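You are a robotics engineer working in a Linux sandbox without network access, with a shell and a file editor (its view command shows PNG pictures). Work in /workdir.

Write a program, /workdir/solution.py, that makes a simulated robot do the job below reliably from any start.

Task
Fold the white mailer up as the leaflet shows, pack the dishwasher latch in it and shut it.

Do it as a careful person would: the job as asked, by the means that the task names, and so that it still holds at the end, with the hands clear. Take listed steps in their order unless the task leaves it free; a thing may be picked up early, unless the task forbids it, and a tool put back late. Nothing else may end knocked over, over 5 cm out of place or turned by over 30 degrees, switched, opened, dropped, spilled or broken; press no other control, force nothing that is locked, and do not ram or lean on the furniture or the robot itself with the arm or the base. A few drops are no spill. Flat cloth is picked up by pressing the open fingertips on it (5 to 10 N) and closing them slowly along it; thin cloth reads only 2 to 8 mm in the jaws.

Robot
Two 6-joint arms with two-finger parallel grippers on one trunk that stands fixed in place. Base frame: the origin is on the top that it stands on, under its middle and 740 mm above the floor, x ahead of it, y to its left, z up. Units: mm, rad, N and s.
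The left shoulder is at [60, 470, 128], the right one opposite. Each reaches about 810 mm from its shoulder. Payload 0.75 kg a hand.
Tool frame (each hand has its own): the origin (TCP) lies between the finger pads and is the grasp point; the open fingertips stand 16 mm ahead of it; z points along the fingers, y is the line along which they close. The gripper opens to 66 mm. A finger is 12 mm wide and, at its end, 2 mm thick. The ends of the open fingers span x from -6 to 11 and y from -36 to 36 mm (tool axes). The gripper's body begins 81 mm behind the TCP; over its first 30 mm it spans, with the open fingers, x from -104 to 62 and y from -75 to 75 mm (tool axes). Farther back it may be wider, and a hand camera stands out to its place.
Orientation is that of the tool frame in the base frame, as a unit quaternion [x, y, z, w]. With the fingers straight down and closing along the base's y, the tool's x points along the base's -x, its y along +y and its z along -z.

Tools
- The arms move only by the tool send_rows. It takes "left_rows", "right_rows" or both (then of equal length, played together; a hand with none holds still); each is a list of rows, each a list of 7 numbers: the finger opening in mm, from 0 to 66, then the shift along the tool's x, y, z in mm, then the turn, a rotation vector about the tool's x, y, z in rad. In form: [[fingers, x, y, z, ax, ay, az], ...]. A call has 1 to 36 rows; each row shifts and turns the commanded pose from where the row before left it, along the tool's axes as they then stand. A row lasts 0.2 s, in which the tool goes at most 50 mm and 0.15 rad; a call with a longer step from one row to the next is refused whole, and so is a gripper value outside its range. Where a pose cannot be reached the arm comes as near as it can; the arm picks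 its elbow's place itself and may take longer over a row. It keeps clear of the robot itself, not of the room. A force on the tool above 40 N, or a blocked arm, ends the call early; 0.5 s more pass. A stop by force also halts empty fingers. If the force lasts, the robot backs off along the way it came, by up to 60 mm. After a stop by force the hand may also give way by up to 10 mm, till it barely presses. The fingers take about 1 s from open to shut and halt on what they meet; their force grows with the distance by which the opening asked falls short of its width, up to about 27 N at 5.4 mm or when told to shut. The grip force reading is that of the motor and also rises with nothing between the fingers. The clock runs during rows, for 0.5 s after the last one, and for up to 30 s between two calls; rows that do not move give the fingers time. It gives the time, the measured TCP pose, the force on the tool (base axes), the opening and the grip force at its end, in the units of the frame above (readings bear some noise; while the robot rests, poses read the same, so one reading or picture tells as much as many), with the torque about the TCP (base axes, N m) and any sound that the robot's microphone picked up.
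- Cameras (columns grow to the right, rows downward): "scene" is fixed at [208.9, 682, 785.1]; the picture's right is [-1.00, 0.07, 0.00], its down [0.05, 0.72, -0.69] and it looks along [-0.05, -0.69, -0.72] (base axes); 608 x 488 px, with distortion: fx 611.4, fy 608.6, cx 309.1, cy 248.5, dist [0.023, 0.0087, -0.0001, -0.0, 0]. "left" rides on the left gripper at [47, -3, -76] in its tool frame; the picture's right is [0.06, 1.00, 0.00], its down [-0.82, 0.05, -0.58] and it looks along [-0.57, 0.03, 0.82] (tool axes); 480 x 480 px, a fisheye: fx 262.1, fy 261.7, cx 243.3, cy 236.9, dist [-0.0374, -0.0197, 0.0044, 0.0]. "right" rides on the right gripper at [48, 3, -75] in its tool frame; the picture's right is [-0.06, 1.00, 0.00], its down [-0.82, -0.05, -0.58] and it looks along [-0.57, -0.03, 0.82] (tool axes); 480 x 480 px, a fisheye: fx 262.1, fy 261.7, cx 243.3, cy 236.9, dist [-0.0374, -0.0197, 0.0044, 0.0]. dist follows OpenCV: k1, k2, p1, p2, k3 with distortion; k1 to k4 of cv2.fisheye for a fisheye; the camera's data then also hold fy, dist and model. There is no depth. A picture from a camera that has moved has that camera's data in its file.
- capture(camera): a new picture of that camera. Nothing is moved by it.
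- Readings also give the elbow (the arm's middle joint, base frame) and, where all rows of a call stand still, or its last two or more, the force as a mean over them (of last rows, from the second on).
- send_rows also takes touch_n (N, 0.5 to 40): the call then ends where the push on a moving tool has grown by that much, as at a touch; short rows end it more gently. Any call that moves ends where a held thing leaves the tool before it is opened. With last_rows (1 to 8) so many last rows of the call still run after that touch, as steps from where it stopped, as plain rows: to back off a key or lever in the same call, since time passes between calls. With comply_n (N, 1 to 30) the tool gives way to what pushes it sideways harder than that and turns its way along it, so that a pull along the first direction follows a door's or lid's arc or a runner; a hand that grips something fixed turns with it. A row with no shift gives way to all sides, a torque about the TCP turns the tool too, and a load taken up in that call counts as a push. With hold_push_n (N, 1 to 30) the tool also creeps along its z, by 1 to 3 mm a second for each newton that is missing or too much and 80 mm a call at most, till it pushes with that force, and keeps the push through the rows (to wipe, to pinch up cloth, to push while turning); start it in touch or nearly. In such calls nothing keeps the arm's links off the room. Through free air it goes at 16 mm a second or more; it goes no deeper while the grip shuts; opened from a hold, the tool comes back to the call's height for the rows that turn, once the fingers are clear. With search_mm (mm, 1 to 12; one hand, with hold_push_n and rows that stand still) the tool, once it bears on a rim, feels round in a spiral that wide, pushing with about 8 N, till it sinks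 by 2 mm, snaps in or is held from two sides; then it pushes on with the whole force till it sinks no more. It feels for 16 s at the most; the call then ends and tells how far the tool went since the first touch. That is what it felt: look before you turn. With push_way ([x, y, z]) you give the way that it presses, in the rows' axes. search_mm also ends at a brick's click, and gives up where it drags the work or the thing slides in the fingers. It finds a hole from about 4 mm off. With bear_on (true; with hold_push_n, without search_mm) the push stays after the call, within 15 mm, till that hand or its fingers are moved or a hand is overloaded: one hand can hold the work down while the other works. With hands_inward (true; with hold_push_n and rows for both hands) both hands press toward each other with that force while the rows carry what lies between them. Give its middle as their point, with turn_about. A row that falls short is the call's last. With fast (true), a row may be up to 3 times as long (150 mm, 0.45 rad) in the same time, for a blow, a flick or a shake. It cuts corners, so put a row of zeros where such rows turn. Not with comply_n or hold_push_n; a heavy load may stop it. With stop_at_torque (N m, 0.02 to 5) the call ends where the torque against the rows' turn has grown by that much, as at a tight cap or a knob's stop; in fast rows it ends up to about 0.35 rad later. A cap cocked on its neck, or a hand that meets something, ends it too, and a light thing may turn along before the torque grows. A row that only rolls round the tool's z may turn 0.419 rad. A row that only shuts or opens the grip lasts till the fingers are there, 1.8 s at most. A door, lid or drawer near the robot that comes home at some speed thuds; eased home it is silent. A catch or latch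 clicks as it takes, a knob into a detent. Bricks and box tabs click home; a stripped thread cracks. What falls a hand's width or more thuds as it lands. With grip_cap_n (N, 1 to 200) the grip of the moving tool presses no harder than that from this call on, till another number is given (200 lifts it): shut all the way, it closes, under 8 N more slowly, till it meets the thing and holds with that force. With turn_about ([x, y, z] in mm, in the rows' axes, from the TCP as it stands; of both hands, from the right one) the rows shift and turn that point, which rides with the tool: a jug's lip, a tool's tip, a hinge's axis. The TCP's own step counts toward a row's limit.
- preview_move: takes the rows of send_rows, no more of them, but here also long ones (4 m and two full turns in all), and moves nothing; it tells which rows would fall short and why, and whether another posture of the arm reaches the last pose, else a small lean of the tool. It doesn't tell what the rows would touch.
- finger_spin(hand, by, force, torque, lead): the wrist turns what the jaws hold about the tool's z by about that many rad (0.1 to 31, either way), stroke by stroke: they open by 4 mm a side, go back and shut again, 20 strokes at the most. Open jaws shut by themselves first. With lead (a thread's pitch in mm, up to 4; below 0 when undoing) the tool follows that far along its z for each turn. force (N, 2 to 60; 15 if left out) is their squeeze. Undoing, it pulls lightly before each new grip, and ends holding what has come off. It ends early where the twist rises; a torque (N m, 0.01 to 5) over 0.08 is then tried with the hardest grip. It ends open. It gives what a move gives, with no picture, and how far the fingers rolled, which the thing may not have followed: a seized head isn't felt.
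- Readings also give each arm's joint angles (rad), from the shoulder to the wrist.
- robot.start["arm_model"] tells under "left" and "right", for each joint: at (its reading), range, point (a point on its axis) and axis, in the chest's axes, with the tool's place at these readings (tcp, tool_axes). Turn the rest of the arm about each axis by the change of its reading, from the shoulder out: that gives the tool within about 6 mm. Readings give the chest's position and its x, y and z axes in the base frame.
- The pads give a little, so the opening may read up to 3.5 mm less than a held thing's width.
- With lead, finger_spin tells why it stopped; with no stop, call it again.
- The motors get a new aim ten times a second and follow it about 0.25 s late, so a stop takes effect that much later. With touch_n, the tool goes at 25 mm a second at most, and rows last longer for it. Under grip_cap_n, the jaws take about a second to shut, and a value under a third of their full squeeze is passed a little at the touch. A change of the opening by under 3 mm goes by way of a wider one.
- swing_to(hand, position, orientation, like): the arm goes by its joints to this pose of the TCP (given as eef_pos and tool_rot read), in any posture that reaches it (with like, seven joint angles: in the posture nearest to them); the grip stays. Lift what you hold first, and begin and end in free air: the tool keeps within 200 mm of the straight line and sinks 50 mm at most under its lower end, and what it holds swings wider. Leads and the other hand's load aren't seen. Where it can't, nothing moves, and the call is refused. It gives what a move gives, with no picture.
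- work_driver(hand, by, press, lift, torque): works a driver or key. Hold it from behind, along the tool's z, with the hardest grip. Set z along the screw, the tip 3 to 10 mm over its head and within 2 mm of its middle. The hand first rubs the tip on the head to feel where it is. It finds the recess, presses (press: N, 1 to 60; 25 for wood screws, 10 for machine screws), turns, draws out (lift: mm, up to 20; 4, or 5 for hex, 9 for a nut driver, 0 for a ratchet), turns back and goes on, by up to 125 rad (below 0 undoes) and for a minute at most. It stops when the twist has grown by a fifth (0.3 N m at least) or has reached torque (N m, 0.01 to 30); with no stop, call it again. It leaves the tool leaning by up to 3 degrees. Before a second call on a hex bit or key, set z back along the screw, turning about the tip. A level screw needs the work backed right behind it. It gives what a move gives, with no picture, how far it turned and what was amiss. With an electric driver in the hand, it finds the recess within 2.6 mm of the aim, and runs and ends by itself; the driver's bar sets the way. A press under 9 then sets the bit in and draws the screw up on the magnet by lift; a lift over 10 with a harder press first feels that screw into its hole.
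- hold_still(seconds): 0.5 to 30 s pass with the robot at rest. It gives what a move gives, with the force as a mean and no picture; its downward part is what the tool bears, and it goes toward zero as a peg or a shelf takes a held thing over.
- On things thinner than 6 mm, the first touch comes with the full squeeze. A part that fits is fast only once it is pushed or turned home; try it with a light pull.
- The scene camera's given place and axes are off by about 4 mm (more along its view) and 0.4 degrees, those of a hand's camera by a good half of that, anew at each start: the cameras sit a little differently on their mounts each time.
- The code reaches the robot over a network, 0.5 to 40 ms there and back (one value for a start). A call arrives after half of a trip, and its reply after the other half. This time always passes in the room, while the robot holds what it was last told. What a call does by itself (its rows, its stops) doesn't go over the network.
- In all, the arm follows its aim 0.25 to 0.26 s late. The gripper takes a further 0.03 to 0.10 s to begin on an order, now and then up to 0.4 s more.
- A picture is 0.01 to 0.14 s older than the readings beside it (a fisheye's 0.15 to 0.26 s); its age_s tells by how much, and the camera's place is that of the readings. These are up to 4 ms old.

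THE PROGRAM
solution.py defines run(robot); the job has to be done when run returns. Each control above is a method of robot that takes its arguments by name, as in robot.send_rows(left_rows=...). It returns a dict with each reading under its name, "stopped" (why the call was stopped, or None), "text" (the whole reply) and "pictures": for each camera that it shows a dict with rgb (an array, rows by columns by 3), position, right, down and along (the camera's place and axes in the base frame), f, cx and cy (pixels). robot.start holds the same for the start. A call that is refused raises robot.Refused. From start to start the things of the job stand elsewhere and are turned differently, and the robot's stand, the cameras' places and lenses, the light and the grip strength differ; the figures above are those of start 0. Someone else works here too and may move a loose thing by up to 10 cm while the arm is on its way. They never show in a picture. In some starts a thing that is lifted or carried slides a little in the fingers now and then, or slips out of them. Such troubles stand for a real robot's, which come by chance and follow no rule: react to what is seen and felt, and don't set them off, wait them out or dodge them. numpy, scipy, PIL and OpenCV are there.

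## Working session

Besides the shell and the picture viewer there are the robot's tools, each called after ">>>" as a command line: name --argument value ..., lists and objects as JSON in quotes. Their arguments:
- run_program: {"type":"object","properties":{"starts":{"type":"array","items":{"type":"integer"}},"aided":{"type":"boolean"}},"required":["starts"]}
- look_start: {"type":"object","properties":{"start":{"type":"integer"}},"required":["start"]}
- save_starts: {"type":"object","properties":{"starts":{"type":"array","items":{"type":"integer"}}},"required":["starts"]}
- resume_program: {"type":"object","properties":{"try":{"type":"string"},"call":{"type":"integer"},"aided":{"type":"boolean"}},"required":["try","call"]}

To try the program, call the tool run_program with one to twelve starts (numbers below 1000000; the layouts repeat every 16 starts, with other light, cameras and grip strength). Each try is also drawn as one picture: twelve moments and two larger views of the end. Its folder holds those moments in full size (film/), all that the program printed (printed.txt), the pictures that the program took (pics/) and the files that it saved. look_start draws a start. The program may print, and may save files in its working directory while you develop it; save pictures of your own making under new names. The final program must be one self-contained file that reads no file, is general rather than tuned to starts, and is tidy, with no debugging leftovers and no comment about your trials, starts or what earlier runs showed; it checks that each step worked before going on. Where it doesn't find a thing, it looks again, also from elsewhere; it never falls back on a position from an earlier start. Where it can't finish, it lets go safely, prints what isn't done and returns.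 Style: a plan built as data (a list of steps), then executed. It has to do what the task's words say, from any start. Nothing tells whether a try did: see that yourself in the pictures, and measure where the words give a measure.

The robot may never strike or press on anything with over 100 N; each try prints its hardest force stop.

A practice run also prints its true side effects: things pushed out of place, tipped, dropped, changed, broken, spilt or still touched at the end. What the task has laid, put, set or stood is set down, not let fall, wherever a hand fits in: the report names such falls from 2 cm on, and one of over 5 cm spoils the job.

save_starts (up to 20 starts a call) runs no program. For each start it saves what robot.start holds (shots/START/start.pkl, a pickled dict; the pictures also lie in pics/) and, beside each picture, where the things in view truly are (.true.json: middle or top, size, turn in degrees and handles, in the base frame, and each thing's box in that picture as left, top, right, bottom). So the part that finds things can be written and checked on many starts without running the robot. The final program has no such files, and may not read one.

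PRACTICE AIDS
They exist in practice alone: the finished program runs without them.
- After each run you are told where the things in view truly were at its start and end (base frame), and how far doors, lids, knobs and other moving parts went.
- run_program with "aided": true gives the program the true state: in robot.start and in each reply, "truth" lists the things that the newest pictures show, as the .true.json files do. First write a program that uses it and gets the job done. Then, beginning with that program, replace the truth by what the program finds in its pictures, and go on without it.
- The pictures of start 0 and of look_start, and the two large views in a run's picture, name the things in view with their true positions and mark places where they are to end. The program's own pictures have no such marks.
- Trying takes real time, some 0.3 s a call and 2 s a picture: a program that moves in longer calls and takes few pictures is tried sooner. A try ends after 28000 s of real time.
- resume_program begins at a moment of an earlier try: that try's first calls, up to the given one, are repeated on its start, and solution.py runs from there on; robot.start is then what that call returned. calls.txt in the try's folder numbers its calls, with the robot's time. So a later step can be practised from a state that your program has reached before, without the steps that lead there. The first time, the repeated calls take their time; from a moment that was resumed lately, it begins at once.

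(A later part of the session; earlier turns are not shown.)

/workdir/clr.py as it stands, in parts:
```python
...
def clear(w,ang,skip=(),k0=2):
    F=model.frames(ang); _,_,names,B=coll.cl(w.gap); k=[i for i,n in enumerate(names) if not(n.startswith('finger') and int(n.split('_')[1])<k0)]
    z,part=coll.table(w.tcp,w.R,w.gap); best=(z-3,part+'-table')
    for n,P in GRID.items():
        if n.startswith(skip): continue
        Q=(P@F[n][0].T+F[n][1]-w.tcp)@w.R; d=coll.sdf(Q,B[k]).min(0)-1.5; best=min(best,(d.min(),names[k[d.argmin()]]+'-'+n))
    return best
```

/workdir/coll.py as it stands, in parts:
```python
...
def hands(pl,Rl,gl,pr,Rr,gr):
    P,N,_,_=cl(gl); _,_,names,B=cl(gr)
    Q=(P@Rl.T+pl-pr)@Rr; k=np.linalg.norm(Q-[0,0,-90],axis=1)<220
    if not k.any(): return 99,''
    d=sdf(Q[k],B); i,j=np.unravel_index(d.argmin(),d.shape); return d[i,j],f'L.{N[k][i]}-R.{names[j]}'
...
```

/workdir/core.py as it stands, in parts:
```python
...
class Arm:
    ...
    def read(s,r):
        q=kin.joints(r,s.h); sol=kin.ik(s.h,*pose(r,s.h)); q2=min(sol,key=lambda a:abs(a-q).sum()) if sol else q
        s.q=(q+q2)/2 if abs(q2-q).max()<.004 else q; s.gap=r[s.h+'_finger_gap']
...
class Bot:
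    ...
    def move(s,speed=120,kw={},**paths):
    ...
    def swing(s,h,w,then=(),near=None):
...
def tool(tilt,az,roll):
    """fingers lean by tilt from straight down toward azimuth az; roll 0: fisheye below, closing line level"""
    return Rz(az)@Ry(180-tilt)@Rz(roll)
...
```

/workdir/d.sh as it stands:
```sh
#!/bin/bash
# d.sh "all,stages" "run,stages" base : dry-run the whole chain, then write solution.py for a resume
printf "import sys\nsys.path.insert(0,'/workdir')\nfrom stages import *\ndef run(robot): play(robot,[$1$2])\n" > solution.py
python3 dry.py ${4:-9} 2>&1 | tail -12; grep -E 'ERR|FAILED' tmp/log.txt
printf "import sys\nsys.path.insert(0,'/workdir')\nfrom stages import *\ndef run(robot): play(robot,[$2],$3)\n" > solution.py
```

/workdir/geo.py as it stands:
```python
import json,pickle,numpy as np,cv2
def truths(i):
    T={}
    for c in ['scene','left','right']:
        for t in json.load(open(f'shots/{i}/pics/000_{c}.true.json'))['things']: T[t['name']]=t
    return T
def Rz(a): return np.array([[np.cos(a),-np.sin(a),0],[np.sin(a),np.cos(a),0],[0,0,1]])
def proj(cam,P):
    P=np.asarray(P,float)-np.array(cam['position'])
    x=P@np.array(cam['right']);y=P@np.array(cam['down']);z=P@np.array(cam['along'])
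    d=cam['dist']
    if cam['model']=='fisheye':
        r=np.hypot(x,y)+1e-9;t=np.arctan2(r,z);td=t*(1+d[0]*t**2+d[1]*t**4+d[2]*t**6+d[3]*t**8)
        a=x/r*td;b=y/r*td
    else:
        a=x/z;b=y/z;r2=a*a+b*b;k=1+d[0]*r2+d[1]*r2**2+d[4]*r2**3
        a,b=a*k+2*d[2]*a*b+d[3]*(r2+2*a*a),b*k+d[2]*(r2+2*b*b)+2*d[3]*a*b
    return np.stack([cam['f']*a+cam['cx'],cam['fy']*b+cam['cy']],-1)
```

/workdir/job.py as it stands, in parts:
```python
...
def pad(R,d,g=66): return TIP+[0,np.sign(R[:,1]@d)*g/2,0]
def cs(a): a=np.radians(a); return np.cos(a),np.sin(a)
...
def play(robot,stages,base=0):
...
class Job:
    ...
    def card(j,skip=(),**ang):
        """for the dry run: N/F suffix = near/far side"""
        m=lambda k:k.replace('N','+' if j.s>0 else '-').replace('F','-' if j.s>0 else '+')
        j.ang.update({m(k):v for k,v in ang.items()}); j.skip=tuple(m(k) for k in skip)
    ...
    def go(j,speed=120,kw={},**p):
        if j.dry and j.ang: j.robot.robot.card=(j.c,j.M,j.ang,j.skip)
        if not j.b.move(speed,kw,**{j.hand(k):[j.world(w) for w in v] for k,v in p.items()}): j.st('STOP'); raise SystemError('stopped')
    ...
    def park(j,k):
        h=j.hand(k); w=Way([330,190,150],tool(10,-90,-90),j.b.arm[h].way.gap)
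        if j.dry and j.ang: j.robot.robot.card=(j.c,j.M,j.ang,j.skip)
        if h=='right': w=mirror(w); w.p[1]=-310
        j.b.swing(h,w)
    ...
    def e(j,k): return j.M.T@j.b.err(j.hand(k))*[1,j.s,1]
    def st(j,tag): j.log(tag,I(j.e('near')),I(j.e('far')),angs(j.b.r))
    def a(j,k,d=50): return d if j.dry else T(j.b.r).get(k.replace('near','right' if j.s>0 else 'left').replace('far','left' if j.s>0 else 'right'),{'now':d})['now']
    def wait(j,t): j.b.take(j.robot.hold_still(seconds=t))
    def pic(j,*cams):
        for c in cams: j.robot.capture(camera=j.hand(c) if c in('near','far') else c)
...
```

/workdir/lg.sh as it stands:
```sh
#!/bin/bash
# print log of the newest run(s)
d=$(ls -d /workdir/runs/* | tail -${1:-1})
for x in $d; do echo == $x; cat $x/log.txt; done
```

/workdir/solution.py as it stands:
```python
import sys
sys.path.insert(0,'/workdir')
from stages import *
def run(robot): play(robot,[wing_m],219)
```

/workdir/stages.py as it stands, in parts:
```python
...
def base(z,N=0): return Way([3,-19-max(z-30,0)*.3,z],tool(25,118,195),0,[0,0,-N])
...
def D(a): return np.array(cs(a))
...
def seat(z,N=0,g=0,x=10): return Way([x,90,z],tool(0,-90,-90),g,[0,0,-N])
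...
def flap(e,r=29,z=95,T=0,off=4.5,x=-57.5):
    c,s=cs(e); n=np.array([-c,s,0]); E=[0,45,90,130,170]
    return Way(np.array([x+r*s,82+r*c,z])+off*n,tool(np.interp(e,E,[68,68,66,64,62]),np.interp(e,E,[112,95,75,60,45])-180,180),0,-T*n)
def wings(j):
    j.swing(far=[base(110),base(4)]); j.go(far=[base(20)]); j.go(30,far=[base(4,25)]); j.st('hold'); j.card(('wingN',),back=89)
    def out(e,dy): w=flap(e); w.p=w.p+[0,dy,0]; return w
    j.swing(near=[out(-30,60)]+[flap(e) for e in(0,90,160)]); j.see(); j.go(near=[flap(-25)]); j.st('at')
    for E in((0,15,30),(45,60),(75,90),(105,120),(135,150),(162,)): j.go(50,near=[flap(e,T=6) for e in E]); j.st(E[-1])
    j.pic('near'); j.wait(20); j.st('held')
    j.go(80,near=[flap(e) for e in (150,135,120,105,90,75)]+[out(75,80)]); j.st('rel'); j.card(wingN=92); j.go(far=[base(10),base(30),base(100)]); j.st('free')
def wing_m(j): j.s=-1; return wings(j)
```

View /workdir/runs/059_start9/film.png

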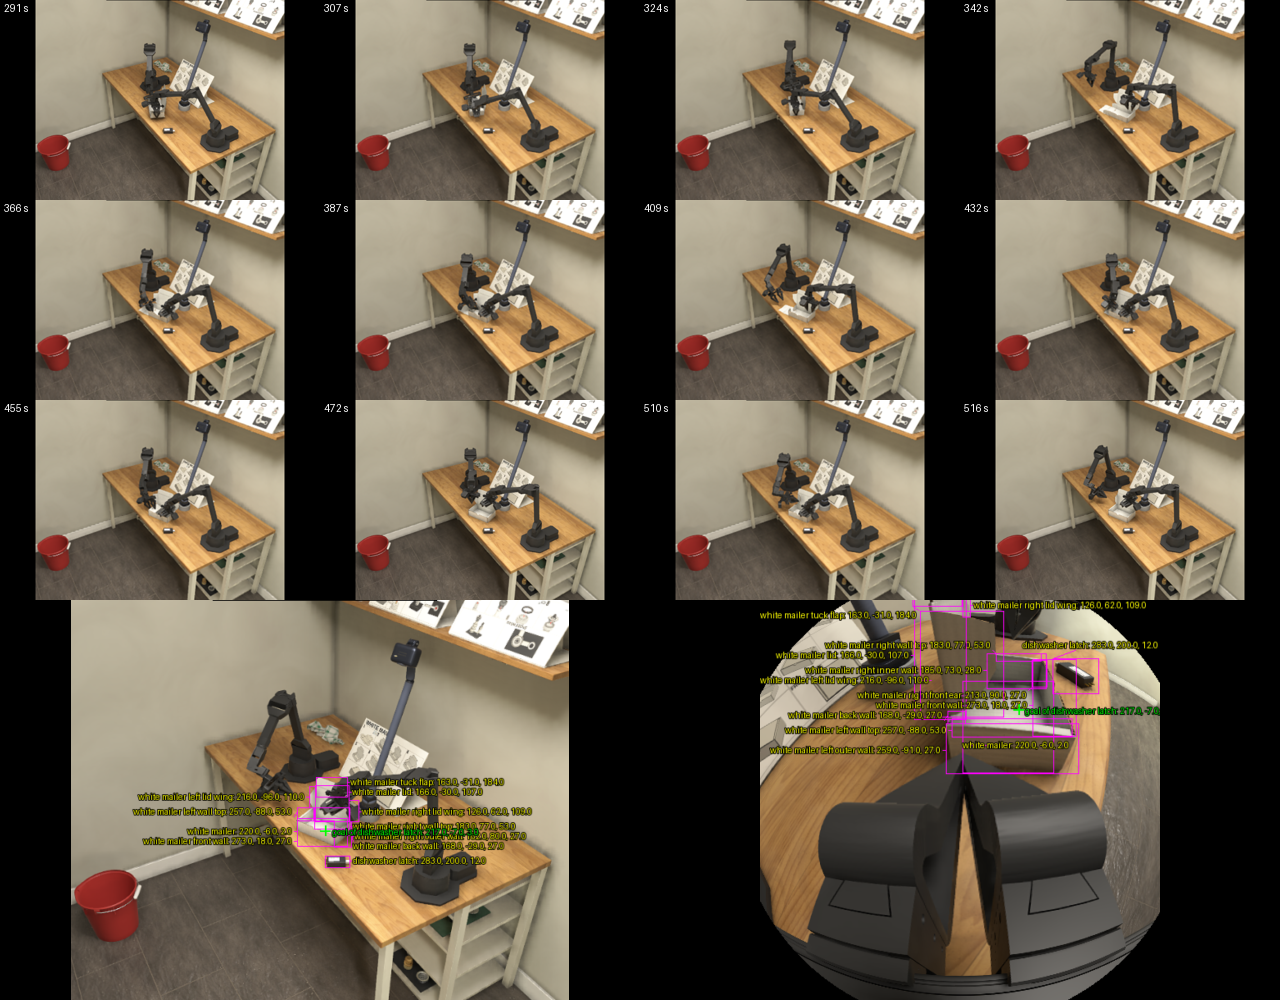

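```bash
cd /workdir; cat t7.sh; cat t8.py; cat clr.py
cat >> stages.py <<'E'
def wing_p(j): j.s=1; j.park('near'); j.park('far'); return wings(j)
E
./d.sh "to_edge,front_up,to_a,back_up,back_over,to_b,ears_p,side_p,over_p,to_c,ears_m,side_m,over_m,wing_m," "wing_p" 237
```

```text
#!/bin/bash
# t7.sh "stages" : dry run, short output
printf "import sys\nsys.path.insert(0,'/workdir')\nfrom stages import *\ndef run(robot): play(robot,[$1])\n" > solution.py
python3 dry.py 9 2>&1 | grep -E "^(call|swing|dry|Val|cmd|Sys)|stages.py" | grep -vE "back_over|ears_|side_|over_" | awk '{k=$0; sub(/^[a-z]+ [0-9]+ /,"",k); if(!(k in s)) print; s[k]=1}' | cut -c1-200; grep -E 'ERR|FAILED' tmp/log.txt
from stages import *
from clr import clear
import coll, itertools
near=[ear(e,sx) for sx in(1,-1) for e in(0,45,90,120,140,160)]+[side(5,75,t=50),fold(27,40),fold(14,90),fold(8,113),fold(55,108),fold(28,88,36),fold(28,88,36,d=85),side(88,42,t=50,x=10),over(84,98,g=46),over(84,120)]
ang={'front':83,'back':83,'fear-':90,'bear-':90,'outer-':90,'top-':90,'inner-':90}
def marg(w,c,yaw):
    M=Rz(yaw); S_=kin.ik('right',np.r_[c,0]+M@w.tcp,M@w.R)
    return max([min((q-kin.LIM[:,0]).min(),(kin.LIM[:,1]-q).min(),abs(q[4])) for q in S_],default=-1)
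out=[]
for x,y,t,az,roll in itertools.product((0,6,12),(-25,-15,-5),(20,25,30),(110,118,126),(170,180,195,210)):
    w=Way([x,y,4],tool(t,az,roll),0)
    m=min(marg(w,(215,-110),-25),marg(w,(222,-5),-25),marg(w,(222,5),-25))
    if m<.2: continue
    c=clear(w,ang,('base','outer+','top+','inner+','fear+','bear+'))
    if c[0]<3: continue
    h=min((*coll.hands(n.tcp,n.R,n.gap,w.tcp,w.R,0),i) for i,n in enumerate(near))
    out.append((min(c[0]*1.5,h[0]),x,y,t,az,roll,round(c[0]),c[1],round(h[0]),h[1:],round(m,2)))
for o in sorted(out)[::-1][:14]: print(o[1:])
import numpy as np, model, coll
from job import *
def _grid(p):
    a,b=p.min(0),p.max(0); g=np.stack(np.meshgrid(*[np.linspace(a[i]+.01,b[i]-.01,int((b[i]-a[i])/5)+2) for i in(0,1)]),-1).reshape(-1,2); g=g[model.inside(p,g)]; return np.c_[g,np.full(len(g),1.5)]
GRID={n:_grid(p['poly']) for n,p in model.PANELS.items()}
def clear(w,ang,skip=(),k0=2):
    F=model.frames(ang); _,_,names,B=coll.cl(w.gap); k=[i for i,n in enumerate(names) if not(n.startswith('finger') and int(n.split('_')[1])<k0)]
    z,part=coll.table(w.tcp,w.R,w.gap); best=(z-3,part+'-table')
    for n,P in GRID.items():
        if n.startswith(skip): continue
        Q=(P@F[n][0].T+F[n][1]-w.tcp)@w.R; d=coll.sdf(Q,B[k]).min(0)-1.5; best=min(best,(d.min(),names[k[d.argmin()]]+'-'+n))
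    return best
  File "/workdir/job.py", line 38, in go
    if not j.b.move(speed,kw,**{j.hand(k):[j.world(w) for w in v] for k,v in p.items()}): j.st('STOP'); raise SystemError('stopped')
           ~~~~~~~~^^^^^^^^^^^^^^^^^^^^^^^^^^^^^^^^^^^^^^^^^^^^^^^^^^^^^^^^^^^^^^^^^^^^^
  File "/workdir/core.py", line 72, in move
    s.take(s.robot.send_rows(**{h+'_rows':[s.arm[h].row(w) for w in v[i:i+36]] for h,v in pts.items()},**kw)); why=s.r['stopped']
                                           ~~~~~~~~~~~~^^^
  File "/workdir/core.py", line 34, in row
    q=s.solve(w.tcp,w.R,s.des); sag,band=sag_band(s.h,q)
  File "/workdir/core.py", line 31, in solve
    if not sol: raise ValueError(f'{s.h} cannot reach {p}')
                ^^^^^^^^^^^^^^^^^^^^^^^^^^^^^^^^^^^^^^^^^^^
ValueError: left cannot reach [153.5  79.5  99.1]
```

```bash
cd /workdir; python3 - <<'E'
s=open('stages.py').read()
s=s.replace("def wing_p(j): j.s=1; j.park('near'); j.park('far'); return wings(j)\n","")
s+='''def to_d(j):
    j.s=1; j.park('far'); j.card(('outerN','topN','innerN','fearN'),back=89,front=88); H=lambda z,g=0: seat(z,g=g,x=22)
    j.swing(near=[H(110,34),H(24,34)]); j.go(near=[H(24,34)]); j.go(near=[H(24)]); j.go(40,near=[H(31)]); j.st('lifted')
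    j.c,j.M=np.array([190,-70,0.]),Rz(-25); j.go(80,near=[H(31)]); j.go(30,near=[H(24)]); j.go(near=[H(24,34),H(100,34)]); j.st('carried'); j.card(); j.park('near')
def wing_p(j): j.s=1; return wings(j)
def pack(j):
    j.s=1; b=j.b; j.go(far=[Way([60,-200,150],base(0).R,0)]); j.park('near')
    t=T(b.r)['dishwasher latch']; c=np.array([*t['centre'][:2],0.]); yaw=(t['yaw']+90)%180-90; j.log('latch',c,yaw)
    def at(z,g): return Way(c+[0,0,z],Rz(yaw)@tool(0,0,0),g)
    def put(z,g,x=13): return Way([x,0,z],tool(0,90,0),g)
    b.swing('left',at(90,66),[at(5,66)]); b.move(80,left=[at(6,66)]); b.move(left=[at(6,0)]); b.move(80,left=[at(90,0)]); j.log('gap',b.r['left_finger_gap'])
    j.card(); j.go(near=[put(100,0,35)]); j.go(60,near=[put(40,0,20),put(9,0)]); j.st('down'); j.go(near=[put(9,50)]); j.go(80,near=[put(40,50,18),put(100,50,40)]); j.st('packed')
'''
open('stages.py','w').write(s)
E
cat > t7.sh <<'E'
#!/bin/bash
# t7.sh "stages" regex : dry run, short output
printf "import sys\nsys.path.insert(0,'/workdir')\nfrom stages import *\ndef run(robot): play(robot,[$1])\n" > solution.py
python3 dry.py 9 2>&1 | grep -E "^(dry|Val|cmd|Sys)|stages.py|Error|$2" | awk '{k=$0; sub(/^[a-z]+ [0-9]+ /,"",k); if(!(k in s)) print; s[k]=1}' | cut -c1-200; grep -E 'ERR|FAILED' tmp/log.txt
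E
ALL="to_edge,front_up,to_a,back_up,back_over,to_b,ears_p,side_p,over_p,to_c,ears_m,side_m,over_m,wing_m"; ./t7.sh "$ALL,to_d,wing_p,pack" "to_d|wing_p|pack"; grep -A22 'dishwasher latch"' shots/9/pics/000_scene.true.json | tr -d ' \n' | cut -c1-400; cat tmp/log.txt | grep latch
```

```text
call 189 to_d L.rail-SWING tuck 4
call 195 to_d L.eye-wing+ -21; L.eye-lid -7
call 200 wing_p R.rail-tuck 1; R.rail-lid 1; R.rail-wing- -18
call 201 wing_p R.rail-lid 1; R.rail-wing- -18; R.finger1_9-front 4
call 202 wing_p R.finger1_9-SWING front 4; R.rail-SWING lid 1; R.rail-SWING wing- -18
call 203 wing_p R.finger1_9-front 4; R.rail-lid 1; R.rail-wing- -18
call 212 wing_p R.rail-lid 1; R.rail-wing- -18; R.rail-tuck 2
    def run(robot): play(robot,[to_edge,front_up,to_a,back_up,back_over,to_b,ears_p,side_p,over_p,to_c,ears_m,side_m,over_m,wing_m,to_d,wing_p,pack])
  File "/workdir/stages.py", line 137, in pack
    j.card(); j.go(near=[put(100,0,35)]); j.go(60,near=[put(40,0,20),put(9,0)]); j.st('down'); j.go(near=[put(9,50)]); j.go(80,near=[put(40,50,18),put(100,50,40)]); j.st('packed')
    if not j.b.move(speed,kw,**{j.hand(k):[j.world(w) for w in v] for k,v in p.items()}): j.st('STOP'); raise SystemError('stopped')
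    if not sol: raise ValueError(f'{s.h} cannot reach {p}')
ValueError: left cannot reach [222.8 -82.5 116. ]
{"time_s":0.0,"things":[{"name":"whitemailer","centre":[239.0,-42.0,2.0],"size":[186.0,113.0,3.0],"yaw":101.0,"tilt":0,"foot_top_z":[0.0,3.0],"box":[267,260,330,297]},{"name":"dishwasherlatch","centre":[283.0,200.0,12.0],"size":[93.0,40.0,24.0],"yaw":150.0,"tilt":0,"foot_top_z":[0.0,24.0],"box":[310,312,340,326]},{"name":"whitemailerinside","top":[235.0,-43.0,3.0],"size":[142.0,86.0],"yaw":101.0},
latch [283. 200.   0.] -30.0
```

```bash
cd /workdir; cat > t8.py <<'E'
from stages import *
from clr import clear
import coll, itertools
near=[flap(e) for e in(-25,0,45,90,120,140,162)]
ang={'front':88,'back':89,'wing-':93}
for n in '+-': ang.update({'fear'+n:90,'bear'+n:90,'outer'+n:90,'top'+n:82,'inner'+n:98})
def marg(w,c,yaw):
    M=Rz(yaw); S_=kin.ik('right',np.r_[c,0]+M@w.tcp,M@w.R)
    return max([min((q-kin.LIM[:,0]).min(),(kin.LIM[:,1]-q).min(),abs(q[4])) for q in S_],default=-1)
out=[]
for x,y,t,az,roll in itertools.product((0,10,20),(-35,-20,-5),(10,18,26),(105,125,145,165),(150,170,190,210,230,250)):
    w=Way([x,y,4],tool(t,az,roll),0)
    m=min(marg(w,(190,-70),-25),marg(w,(222,5),-25))
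    if m<.2: continue
    c=clear(w,ang,('base',))
    if c[0]<4: continue
    h=min((*coll.hands(n.tcp,n.R,n.gap,w.tcp,w.R,0),i) for i,n in enumerate(near))
    out.append((min(c[0]*1.5,h[0]),x,y,t,az,roll,round(c[0]),c[1],round(h[0]),h[1:],round(m,2)))
for o in sorted(out)[::-1][:10]: print(o[1:])
E
time python3 t8.py
```

```text
(10, -20, 10, 165, 170, 15, 'rail-wing-', 21, ('L.rail-R.rail', 6), np.float64(0.69))
(0, -20, 18, 165, 170, 14, 'finger1_8-front', 26, ('L.rail-R.rail', 6), np.float64(0.7))
(10, -35, 10, 165, 170, 13, 'wrist-wing-', 35, ('L.rail-R.rail', 6), np.float64(0.73))
(0, -35, 18, 165, 170, 13, 'finger1_8-front', 39, ('L.rail-R.rail', 6), np.float64(0.74))
(0, -20, 18, 145, 150, 13, 'wrist-wing-', 35, ('L.rail-R.rail', 6), np.float64(0.72))
(10, -20, 10, 145, 150, 13, 'rail-wing-', 26, ('L.rail-R.rail', 6), np.float64(0.72))
(0, -5, 18, 145, 150, 12, 'rail-top-', 21, ('L.rail-R.rail', 6), np.float64(0.71))
(10, -20, 10, 165, 150, 10, 'finger-1_7-front', 20, ('L.rail-R.rail', 6), np.float64(0.68))
(10, -20, 18, 145, 150, 9, 'finger-1_8-front', 33, ('L.rail-R.rail', 6), np.float64(0.73))
(10, -5, 18, 145, 150, 9, 'finger-1_8-front', 19, ('L.rail-R.rail', 6), np.float64(0.71))
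real	0m6.096s
user	0m6.030s
sys	0m0.248s
```

```bash
cd /workdir; python3 - <<'E'
s=open('stages.py').read()
s=s[:s.index('def pack(j)')]
s=s.replace("def wings(j):\n","def wings(j):\n    base=lambda z,N=0: Way([4+max(z-30,0)*.2,-25,z],tool(14,160,168),0,[0,0,-N])\n").replace("[190,-70,0.]","[200,-130,0.]")
s+='''def pack(j):
    j.s=1; b=j.b; j.park('far'); j.park('near')
    t=T(b.r)['dishwasher latch']; c=np.array([*t['centre'][:2],0.]); yaw=(t['yaw']+135)%180-135; j.log('latch',c,yaw)
    def at(z,g): return Way(c+[0,0,z],Rz(yaw)@tool(0,0,0),g)
    def put(z,g,t=15): return Way([-2+(z-17)*.2,0,z],Ry(t)@tool(0,-90,0),g)
    b.swing('left',at(90,66),[at(5,66)]); b.move(80,left=[at(9,66)]); b.move(left=[at(9,0)]); b.move(80,left=[at(90,0)]); j.log('gap',b.r['left_finger_gap'])
    j.card(); j.go(near=[put(100,0)]); j.go(60,near=[put(17,0)]); j.st('down'); j.pic('near'); j.go(near=[put(17,48)]); j.go(80,near=[put(100,48)]); j.st('packed')
def rim(z,N=0): return Way([18,91+max(z-54,0)*.4,z],tool(22,-90,-90),0,[0,0,-N])
def hinge(l): return np.array([-57,52.7])+110.3*D(90-l)
def tuck(j):
    j.s=1; l=89.-j.a('back wall',89)*0+j.a('back wall',89)+j.a('lid',0)-90-89
    def g(t,gap=0,d=0): x,z=hinge(l)+d*D(90-l-t); return Way([x,0,z],tool(l+t,180,90),gap)
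    j.card(('tuck','top+')); j.swing(near=[rim(100),rim(54)],far=[g(5,40,70),g(0),g(60),g(110)]); j.go(near=[rim(62)],far=[g(3,40,10),g(0,40,-1)]); j.go(30,near=[rim(54,20)]); j.st('hold')
    j.go(far=[g(0,0,-1)]); j.st('grasp')
    for t in(30,60,90): j.go(60,far=[g(t,0,-1)]); j.st(t)
    j.go(80,far=[g(50,0,-1)]); j.go(far=[g(50,30,-1),g(50,30,60)]); j.st('rel'); j.card(tuck=45)
def lidtop(l,a,off=1.5): return hinge(l)-a*D(90-l)+off*D(180-l)
def tucktop(l,t,d): return hinge(l)+d*D(90-l-t)+1.5*D(180-l-t)
def lid_down(j):
    j.s=1; j.card(('lid','top+'))
    def g(l,off=4,N=0): x,z=lidtop(l,22,off); return Way([x,0,z],Ry(np.interp(l,[0,80],[-18,0]))@tool(0,0,0),0,[N*cs(l)[0],0,-N*cs(l)[1]])
    def up(w,z): w.p=w.p+[0,0,z]; return w
    j.swing(far=[up(g(10),80),g(-15),g(80)]); j.go(far=[up(g(-15),80),g(-15)]); j.st('at'); j.card(('lid','tuck','wing','top+'))
    for l in(20,40,60,72,82): j.go(60,far=[g(l-10,N=3),g(l,N=3)]); j.st(l)
    j.pic('scene','near'); j.wait(20); j.go(80,far=[g(l) for l in(70,55,40,25)]+[up(g(25),60)]); j.st('rel')
'''
open('stages.py','w').write(s)
E
ALL="to_edge,front_up,to_a,back_up,back_over,to_b,ears_p,side_p,over_p,to_c,ears_m,side_m,over_m,wing_m"; ./t7.sh "$ALL,to_d,wing_p,pack,tuck,lid_down" "wing_m|to_d|wing_p|pack|tuck|lid_down"
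```

```text
swing 176 wing_m hands near -15 L.rail-R.rail
call 179 wing_m R.eye-SWING tuck 1
call 195 to_d L.eye-wing+ -18; L.eye-lid -4
    def run(robot): play(robot,[to_edge,front_up,to_a,back_up,back_over,to_b,ears_p,side_p,over_p,to_c,ears_m,side_m,over_m,wing_m,to_d,wing_p,pack,tuck,lid_down])
  File "/workdir/stages.py", line 138, in pack
    j.card(); j.go(near=[put(100,0)]); j.go(60,near=[put(17,0)]); j.st('down'); j.pic('near'); j.go(near=[put(17,48)]); j.go(80,near=[put(100,48)]); j.st('packed')
    if not j.b.move(speed,kw,**{j.hand(k):[j.world(w) for w in v] for k,v in p.items()}): j.st('STOP'); raise SystemError('stopped')
    if not sol: raise ValueError(f'{s.h} cannot reach {p}')
ValueError: left cannot reach [230.1 -72.4 113.5]
```

```bash
cd /workdir; cat > t9.py <<'E'
from geo import *
out=[]
for i in (0,4,9,12):
    cam=pickle.load(open(f'shots/{i}/start.pkl','rb'))['pictures']['scene']; im=cam['rgb'][...,::-1].copy()
    for z in range(0,700,50):
        u,v=proj(cam,[0,0,z]); cv2.circle(im,(int(u),int(v)),2,(0,0,255),-1)
    out.append(im)
cv2.imwrite('tmp/a.png',np.vstack([np.hstack(out[:2]),np.hstack(out[2:])]))
E
python3 t9.py
```

```text
(no output)
```

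View /workdir/tmp/a.png

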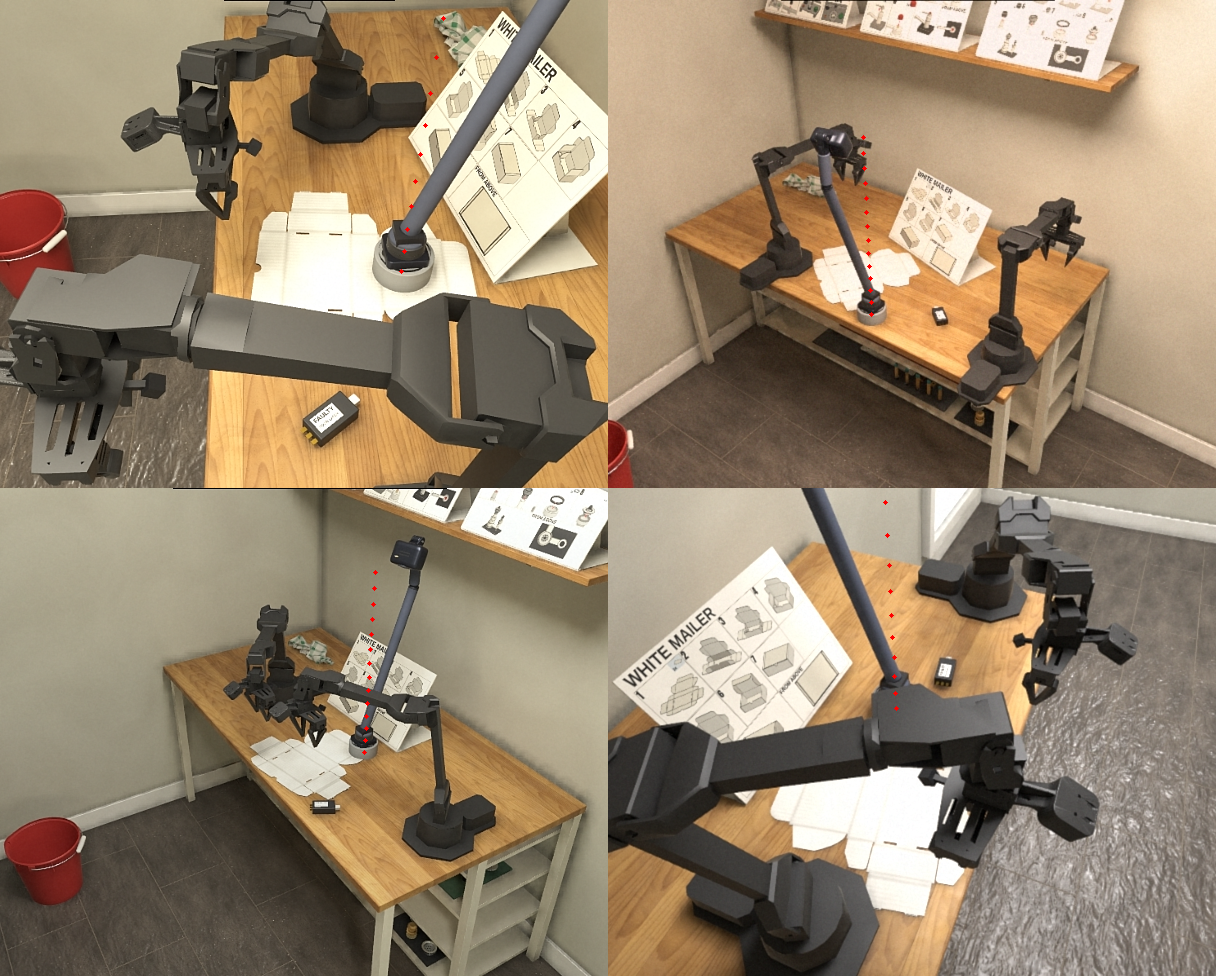

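```bash
cd /workdir; sed -i 's/\[200,-130,0.\]/[195,-35,0.]/' stages.py; sed -i 's/^def wing_m(j): j.s=-1; return wings(j)/def wing_m(j): j.s=-1; j.park("near"); return wings(j)/' stages.py
ALL="to_edge,front_up,to_a,back_up,back_over,to_b,ears_p,side_p,over_p,to_c,ears_m,side_m,over_m,wing_m"; ./t7.sh "$ALL,to_d,wing_p,pack,tuck,lid_down" "wing_m|to_d|wing_p|pack|tuck|lid_down"
```

```text
call 196 to_d L.eye-lid -21; L.eye-wing+ -21
call 221 pack L.rail-tuck 1; L.finger-1_6-wing+ 4
call 222 pack L.rail-lid 3
call 223 pack L.rail-lid 3; L.finger1_7-front 2
call 233 tuck hands near -5 L.rail-R.block
call 234 tuck hands near -20 L.rail-R.block
call 235 tuck hands near -21 L.rail-R.block
call 236 tuck hands near 5 L.wrist-R.block
call 242 lid_down hands near 1 L.rail-R.rail
call 243 lid_down hands near -12 L.rail-R.rail
call 244 lid_down hands near -15 L.rail-R.rail
call 245 lid_down hands near -10 L.rail-R.rail
dry ok 245 calls
```

```bash
cd /workdir; python3 - <<'E'
s=open('stages.py').read()
s=s.replace("Way([18,91+max(z-54,0)*.4,z],tool(22,-90,-90),0,[0,0,-N])","Way([15,90.5+max(z-54,0)*.4,z],tool(42,-90,-90),0,[0,0,-N])")
s=s.replace("return Way([x,0,z],tool(l+t,180,90),gap)","return Way([x,-45,z],tool(l+t,180,90),gap)")
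s=s.replace("return Way([x,0,z],Ry(np.interp","return Way([x,-15,z],Ry(np.interp")
s=s.replace("l=89.-j.a('back wall',89)*0+j.a('back wall',89)+j.a('lid',0)-90-89","l=j.a('back wall',89)+j.a('lid',0)-90")
s=s.replace("j.card(); j.go(near=[put(100,0)])","j.card(); j.go(near=[Way(j.M.T@(c-j.c)*.5+[30,0,100],put(100,0).R,0),put(100,0)])")
open('stages.py','w').write(s)
E
ALL="to_edge,front_up,to_a,back_up,back_over,to_b,ears_p,side_p,over_p,to_c,ears_m,side_m,over_m,wing_m"; ./t7.sh "$ALL,to_d,wing_p,pack,tuck,lid_down" "wing_m|to_d|wing_p|pack|tuck|lid_down"; ./d.sh "$ALL," "to_d,wing_p,pack,tuck,lid_down" 237 >/dev/null
```

```text
call 196 to_d L.eye-lid -21; L.eye-wing+ -21
call 222 pack L.rail-lid 3
call 223 pack L.rail-lid 3; L.finger1_7-front 2
dry ok 245 calls
```

>>> resume_program --try "059_start9" --call 237 --aided true

```text
start 9: the program ran to its end; ended at 660 s after 65 calls; force stops 0; side effects: mailer front is still touched; picture: runs/060_start9/film.png
truly, at the start (base frame, mm): white mailer middle [239.0, -42.0, 2.0], turned 101.0 degrees; dishwasher latch middle [283.0, 200.0, 12.0], turned 150.0 degrees; white mailer inside top [235.0, -43.0, 3.0], turned 101.0 degrees; white mailer left front ear middle [340.0, -138.0, 2.0], turned to -0.0 degrees (shut 90.0, open 0.0); white mailer left outer wall middle [262.0, -159.0, 2.0], turned to -0.0 degrees (shut 90.0, open 0.0); white mailer front wall middle [319.0, -26.0, 2.0], turned to 0.0 degrees (shut 90.0, open 0.0); white mailer left wall top middle [268.0, -187.0, 2.0], turned to 0.0 degrees (shut 90.0, open 0.0); white mailer left inner wall middle [273.0, -215.0, 2.0], turned to 0.0 degrees (shut 90.0, open 0.0); white mailer left back ear middle [182.0,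 -170.0, 2.0], turned to 0.0 degrees (shut 90.0, open 0.0); white mailer right front ear middle [295.0, 86.0, 2.0], turned to -0.0 degrees (shut 90.0, open 0.0); white mailer back wall middle [158.0, -58.0, 2.0], turned to -0.0 degrees (shut 90.0, open 0.0); white mailer right inner wall middle [204.0, 131.0, 2.0], turned to 0.0 degrees (shut 90.0, open 0.0); white mailer right wall top middle [209.0, 103.0, 2.0], turned to 0.0 degrees (shut 90.0, open 0.0); white mailer right outer wall middle [215.0, 75.0, 2.0], turned to -0.0 degrees (shut 90.0, open 0.0); white mailer left lid wing middle [98.0, -173.0, 2.0], turned to 0.0 degrees (shut 90.0, open 0.0); white mailer lid middle [79.0, -74.0, 2.0], turned to -0.0 degrees (shut 90.0, open 0.0)
truly, at the end (base frame, mm): white mailer middle [205.0, -2.0, 2.0], turned 127.0 degrees; dishwasher latch middle [208.0, 0.0, 15.0], turned 128.0 degrees; white mailer inside top [202.0, -4.0, 3.0], turned 127.0 degrees; white mailer front wall middle [251.0, 33.0, 27.0], turned to 87.9 degrees (shut 90.0, open 0.0); white mailer right front ear middle [177.0, 90.0, 27.0], turned to 89.5 degrees (shut 90.0, open 0.0); white mailer tuck flap middle [198.0, -7.0, 175.0], turned to 21.3 degrees (shut 90.0, open 0.0); white mailer right inner wall middle [153.0, 67.0, 28.0], turned to 96.4 degrees (shut 90.0, open 0.0); white mailer right wall top middle [151.0, 70.0, 53.0], turned to 82.7 degrees (shut 90.0, open 0.0); white mailer right outer wall middle [149.0, 73.0, 27.0], turned to 89.5 degrees (shut 90.0, open 0.0); white mailer lid middle [174.0, -25.0, 105.0], turned to 15.4 degrees (shut 90.0, open 0.0); white mailer right lid wing middle [140.0, 49.0, 101.0], turned to 96.5 degrees (shut 90.0, open 0.0); white mailer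 back wall middle [161.0, -35.0, 27.0], turned to 91.5 degrees (shut 90.0, open 0.0); white mailer left inner wall middle [258.0, -70.0, 29.0], turned to 97.8 degrees (shut 90.0, open 0.0); white mailer left wall top middle [260.0, -73.0, 53.0], turned to 81.3 degrees (shut 90.0, open 0.0); white mailer left outer wall middle [262.0, -76.0, 27.0], turned to 89.5 degrees (shut 90.0, open 0.0); white mailer left lid wing middle [238.0, -79.0, 101.0], turned to 93.0 degrees (shut 90.0, open 0.0)
truly, parts that move: white mailer left front ear turns from 90 (shut) to 0 (open) degrees: -0 at the start, -0 to 89.5 on the way, 89.5 at the end; white mailer left outer wall turns from 90 (shut) to 0 (open) degrees: -0 at the start, -0 to 89.5 on the way, 89.5 at the end; white mailer front wall turns from 90 (shut) to 0 (open) degrees: 0 at the start, 0 to 88.1 on the way, 87.9 at the end; white mailer left wall top turns from 90 (shut) to 0 (open) degrees: 0 at the start, 0 to 81.3 on the way, 81.3 at the end; white mailer left inner wall turns from 90 (shut) to 0 (open) degrees: 0 at the start, 0 to 98 on the way, 97.8 at the end; white mailer left back ear turns from 90 (shut) to 0 (open) degrees: 0 at the start, 0 to 89.5 on the way, 89.5 at the end; white mailer right front ear turns from 90 (shut) to 0 (open) degrees: -0 at the start, -0 to 89.6 on the way, 89.5 at the end; white mailer back wall turns from 90 (shut) to 0 (open) degrees: -0 at the start, -0 to 91.5 on the way, 91.5 at the end
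```

```bash
cd /workdir; ./lg.sh | sed -E 's/ [LR](BE|FE|IW|OW|WT)=[-0-9]+//g' | cut -c1-150; cat runs/060_start9/printed.txt | head
```

```text
== /workdir/runs/060_start9
-- to_d after call 240
lifted [0 1 -2] [1 3 2] (219,-4) y24 t1 BW=89 FW=88 RLW=3
carried [2 1 -1] [-1 3 3] (195,-34) y-25 BW=89 FW=88 LLW=93 RLW=3
-- wing_p after call 250
hold [-0 0 -0] [1 -7 -0] (195,-34) y-25 BW=89 FW=88 LLW=93
at [-2 0 -1] [1 -7 -1] (195,-34) y-25 BW=89 FW=88 LLW=93 RLW=3
30 [1 -0 1] [1 -7 -1] (195,-34) y-25 BW=90 FW=88 LLW=93 RLW=11
60 [-1 1 0] [1 -7 -1] (195,-34) y-25 BW=92 FW=88 LLW=93 RLW=29
90 [-0 3 -1] [1 -7 -1] (195,-34) y-25 BW=92 FW=88 RLW=77
120 [1 4 1] [1 -7 -1] (195,-34) y-25 BW=92 FW=88 RLW=120
150 [1 4 0] [1 -7 -1] (195,-34) y-25 BW=92 FW=88 L=-2 RLW=150
162 [1 4 1] [1 -7 -1] (195,-34) y-25 BW=92 FW=88 L=-4 RLW=159
held [0 3 -0] [0 -7 -0] (195,-33) y-25 BW=91 FW=88 L=-4 RLW=161
rel [-1 -0 0] [0 -7 -0] (195,-33) y-25 BW=91 FW=88 LLW=93 RLW=97
free [-1 0 0] [2 0 -0] (195,-33) y-25 BW=91 FW=88 LLW=93 RLW=97
-- pack after call 266
latch [283. 200.   0.] -30.0
gap 39.0
down [1 1 1] [-1 -2 -1] (195,-33) y-25 BW=91 FW=88 LLW=93
packed [-0 1 -1] [-1 -2 -0] (196,-34) y-25 BW=91 FW=88 LLW=93 RLW=97
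-- tuck after call 278
hold [-9 8 -20] [0 0 0] (195,-34) y-25 BW=91 FW=88 LLW=93 RLW=97
grasp [-9 8 -20] [1 1 -2] (195,-34) y-25 BW=91 FW=88 LLW=93 L=-2 RLW=97
30 [-9 8 -20] [3 2 1] (164,-19) y-25 t4 BW=91 FW=88 LLW=93 L=13 RLW=97 TF=10
60 [-10 8 -21] [4 1 -1] (116,1) y-24 t16 FW=88 LLW=93 L=25 RLW=97 TF=15
90 [-10 8 -21] [4 0 -0] (116,1) y-25 t16 FW=88 LLW=93 L=24 RLW=97 TF=48
rel [-11 8 -21] [1 1 1] (150,-26) y-3 BW=91 FW=88 LLW=93 L=10 RLW=97 TF=18
-- lid_down after call 290
at [-7 12 -22] [-1 -0 -1] (122,-3) y-11 BW=91 FW=88 LLW=93 L=10 RLW=97 TF=21
20 [-7 12 -22] [2 -1 -0] (160,-7) y6 BW=91 FW=88 LLW=93 L=11 RLW=97 TF=21
40 [-8 12 -22] [1 -0 -2] (184,-5) y15 BW=91 FW=88 LLW=93 L=13 RLW=96 TF=21
60 [-7 12 -23] [-1 -1 -2] (196,-5) y23 BW=92 FW=88 LLW=93 L=21 RLW=96 TF=21
72 [-7 12 -23] [-3 0 -0] (202,-4) y32 BW=92 FW=88 LLW=93 L=25 RLW=96 TF=21
82 [-6 13 -23] [-6 -1 -1] (207,-3) y39 BW=92 FW=88 LLW=93 L=29 RLW=96 TF=21
rel [-7 13 -25] [-1 0 2] (205,-2) y37 BW=92 FW=88 L=15 RLW=96 TF=21
-- end after call 302
```

View /workdir/runs/060_start9/film.png

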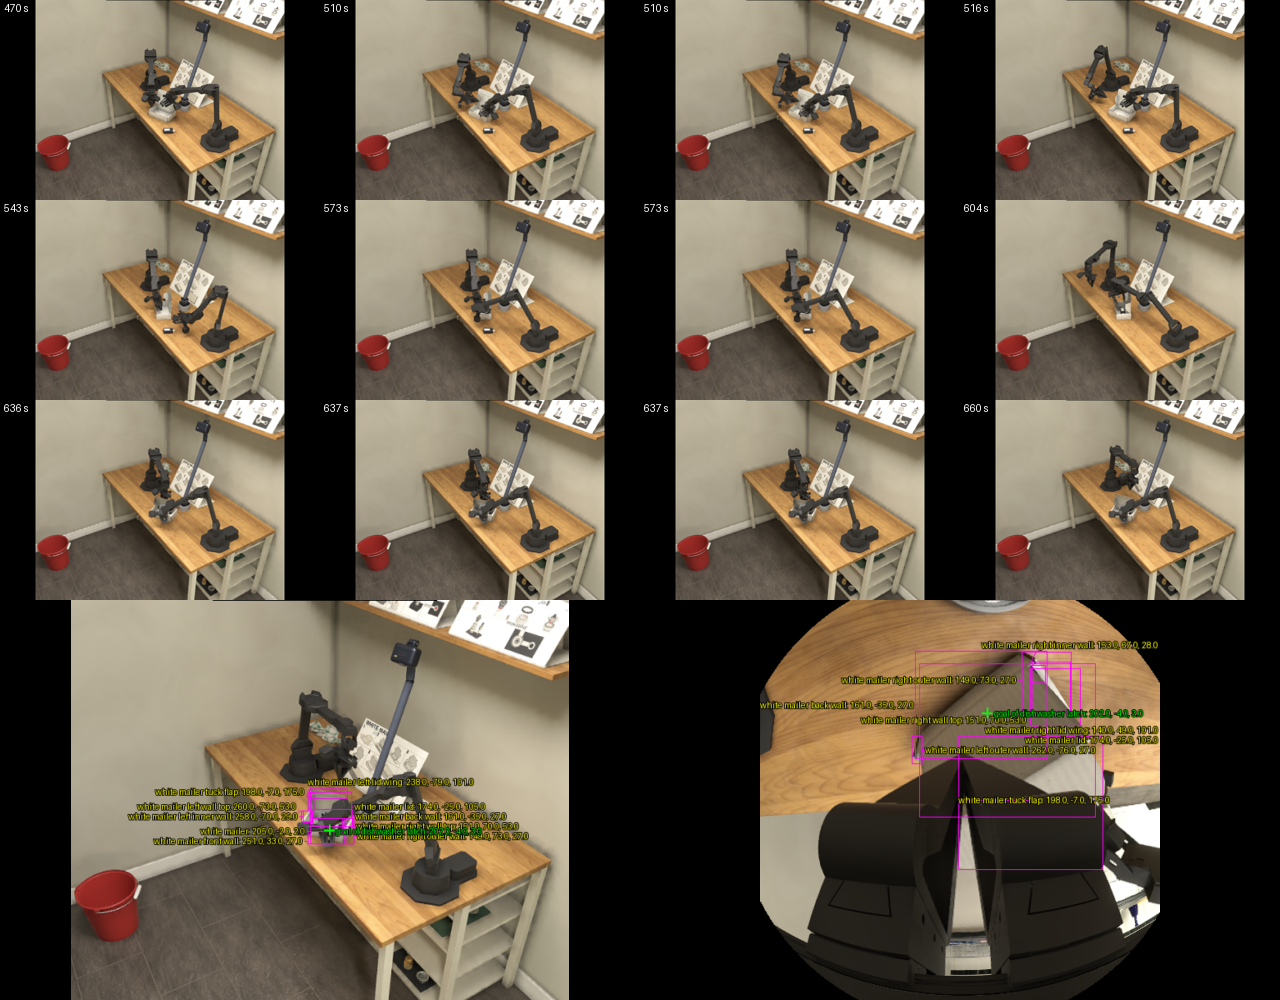

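```bash
cd /workdir; python3 - <<'E'
s=open('stages.py').read()
s=s[:s.index('def rim(z')]
s+='''def rim(z,N=0): return Way([5,89+max(z-54,0)*.4,z],tool(42,-90,-90),0,[0,0,-N])
def hinge(l): return np.array([-56,52.7])+110.3*D(90-l)
def tuck(j):
    j.s=1; l0=j.a('back wall',89)+j.a('lid',0)-90
    def g(t,gap=0,d=-1,l=l0,N=0): x,z=hinge(l)+d*D(90-l-t); return Way([x,-45,z],tool(l+t,180,90),gap,[0,0,-N])
    j.card(('tuck','top+')); j.swing(near=[rim(100),rim(54)],far=[g(5,40,70),g(0),g(60),g(110)]); j.go(near=[rim(62)],far=[g(3,40,10),g(0,40)]); j.go(30,near=[rim(54,2)]); j.st('touch'); j.go(30,near=[rim(54,22)]); j.st('hold')
    if not j.dry and j.e('near')[2]<-8: return False
    j.go(far=[g(0)]); j.st('grasp')
    for t in(30,60,95): j.go(60,far=[g(t,N=6)]); j.st(t)
    j.card(('tuck','top+','lid','wing'))
    for l in(20,40,58): j.go(60,far=[g(100-l+10,l=l-10,N=3),g(100-l,l=l,N=3)]); j.st(l)
    j.wait(5); j.go(80,far=[g(42,l=45),g(42,l=28)]); j.go(far=[g(42,30,l=28),g(42,30,60,l=28)]); j.st('rel'); j.card(tuck=45,lid=26)
def lidtop(l,a,off=1.5): return hinge(l)-a*D(90-l)+off*D(180-l)
def tucktop(l,t,d): return hinge(l)+d*D(90-l-t)+1.5*D(180-l-t)
def vee(l,t,dg=0,back=0,Fr=0,Fn=0,a=24,d=26,y=-20):
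    A,B=lidtop(l,a),tucktop(l,t,d); u=B-A; R=tool(np.degrees(np.arctan2(-u[1],u[0])),180,90); m=(A+B)/2; F=-Fr*D(90-l)-Fn*D(180-l)
    return Way(np.array([m[0],y,m[1]])-back*R[:,2],R,np.hypot(*u)+dg,[F[0],0,F[1]])
def press(l,t,g=66,N=3,a=24,y=-20,off=1.5):
    x,z=lidtop(l,a,off); R=tool(t,180,90); return Way([x,y,z],R,g,[0,0,-N],pad(R,[-1,0,0],g))
def shut(j):
    j.s=1; l=j.a('lid',26); t=j.a('tuck flap',45); j.card(('top+',),lid=l,tuck=t)
    def over(t,x,z): return Way([x,-20,z],tool(t,180,90),60)
    j.go(far=[over(40,80,210),over(0,10,230),vee(l,t,14,45)]); j.card(('tuck','top+','lid','wing')); j.go(60,far=[vee(l,t,14,8)]); j.st('at')
    j.go(40,far=[vee(l+5,t,Fn=1)]); j.st('touch')
    for L,t,dg,Fr in((32,65,-1,8),(33,85,-2,9),(35,100,-3,6),(36,112,-3,3),(50,112,-3,1),(62,112,-3,0),(70,110,-3,0),(75,107,-3,0)):
        j.go(40,far=[vee(L,t,dg,Fr=Fr,Fn=3)]); j.st((L,t))
    j.pic('near','far'); j.go(40,far=[press(77,0,60,N=4)]); j.st('open'); j.go(40,far=[press(90,0,60,N=12)]); j.st('shut'); j.wait(25)
    j.go(40,far=[press(90,0,60,N=0,off=8)]); j.st('rel'); j.go(far=[press(90,0,60,N=0,off=80)],near=[rim(60),rim(100)]); j.st('free'); j.wait(10); j.st('end')
'''
open('stages.py','w').write(s)
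E
ALL="to_edge,front_up,to_a,back_up,back_over,to_b,ears_p,side_p,over_p,to_c,ears_m,side_m,over_m,wing_m,to_d,wing_p,pack"; ./t7.sh "$ALL,tuck,shut" "tuck|shut"; ./d.sh "$ALL," "tuck,shut" 278 >/dev/null
```

```text
call 252 shut hands near 7 L.rail-R.block
call 253 shut hands near -2 L.rail-R.block
call 255 shut hands near 3 L.rail-R.block
dry ok 255 calls
```

```bash
cd /workdir; sed -i 's/d=26,y=-20/d=26,y=-35/; s/a=24,y=-20/a=24,y=-35/' stages.py; ALL="to_edge,front_up,to_a,back_up,back_over,to_b,ears_p,side_p,over_p,to_c,ears_m,side_m,over_m,wing_m,to_d,wing_p,pack"; ./d.sh "$ALL," "tuck,shut" 278 | tail -3
```

```text
call 223 pack L.rail-lid 3; L.finger1_7-front 2
call 254 shut hands near 10 L.rail-R.block
dry ok 255 calls
```

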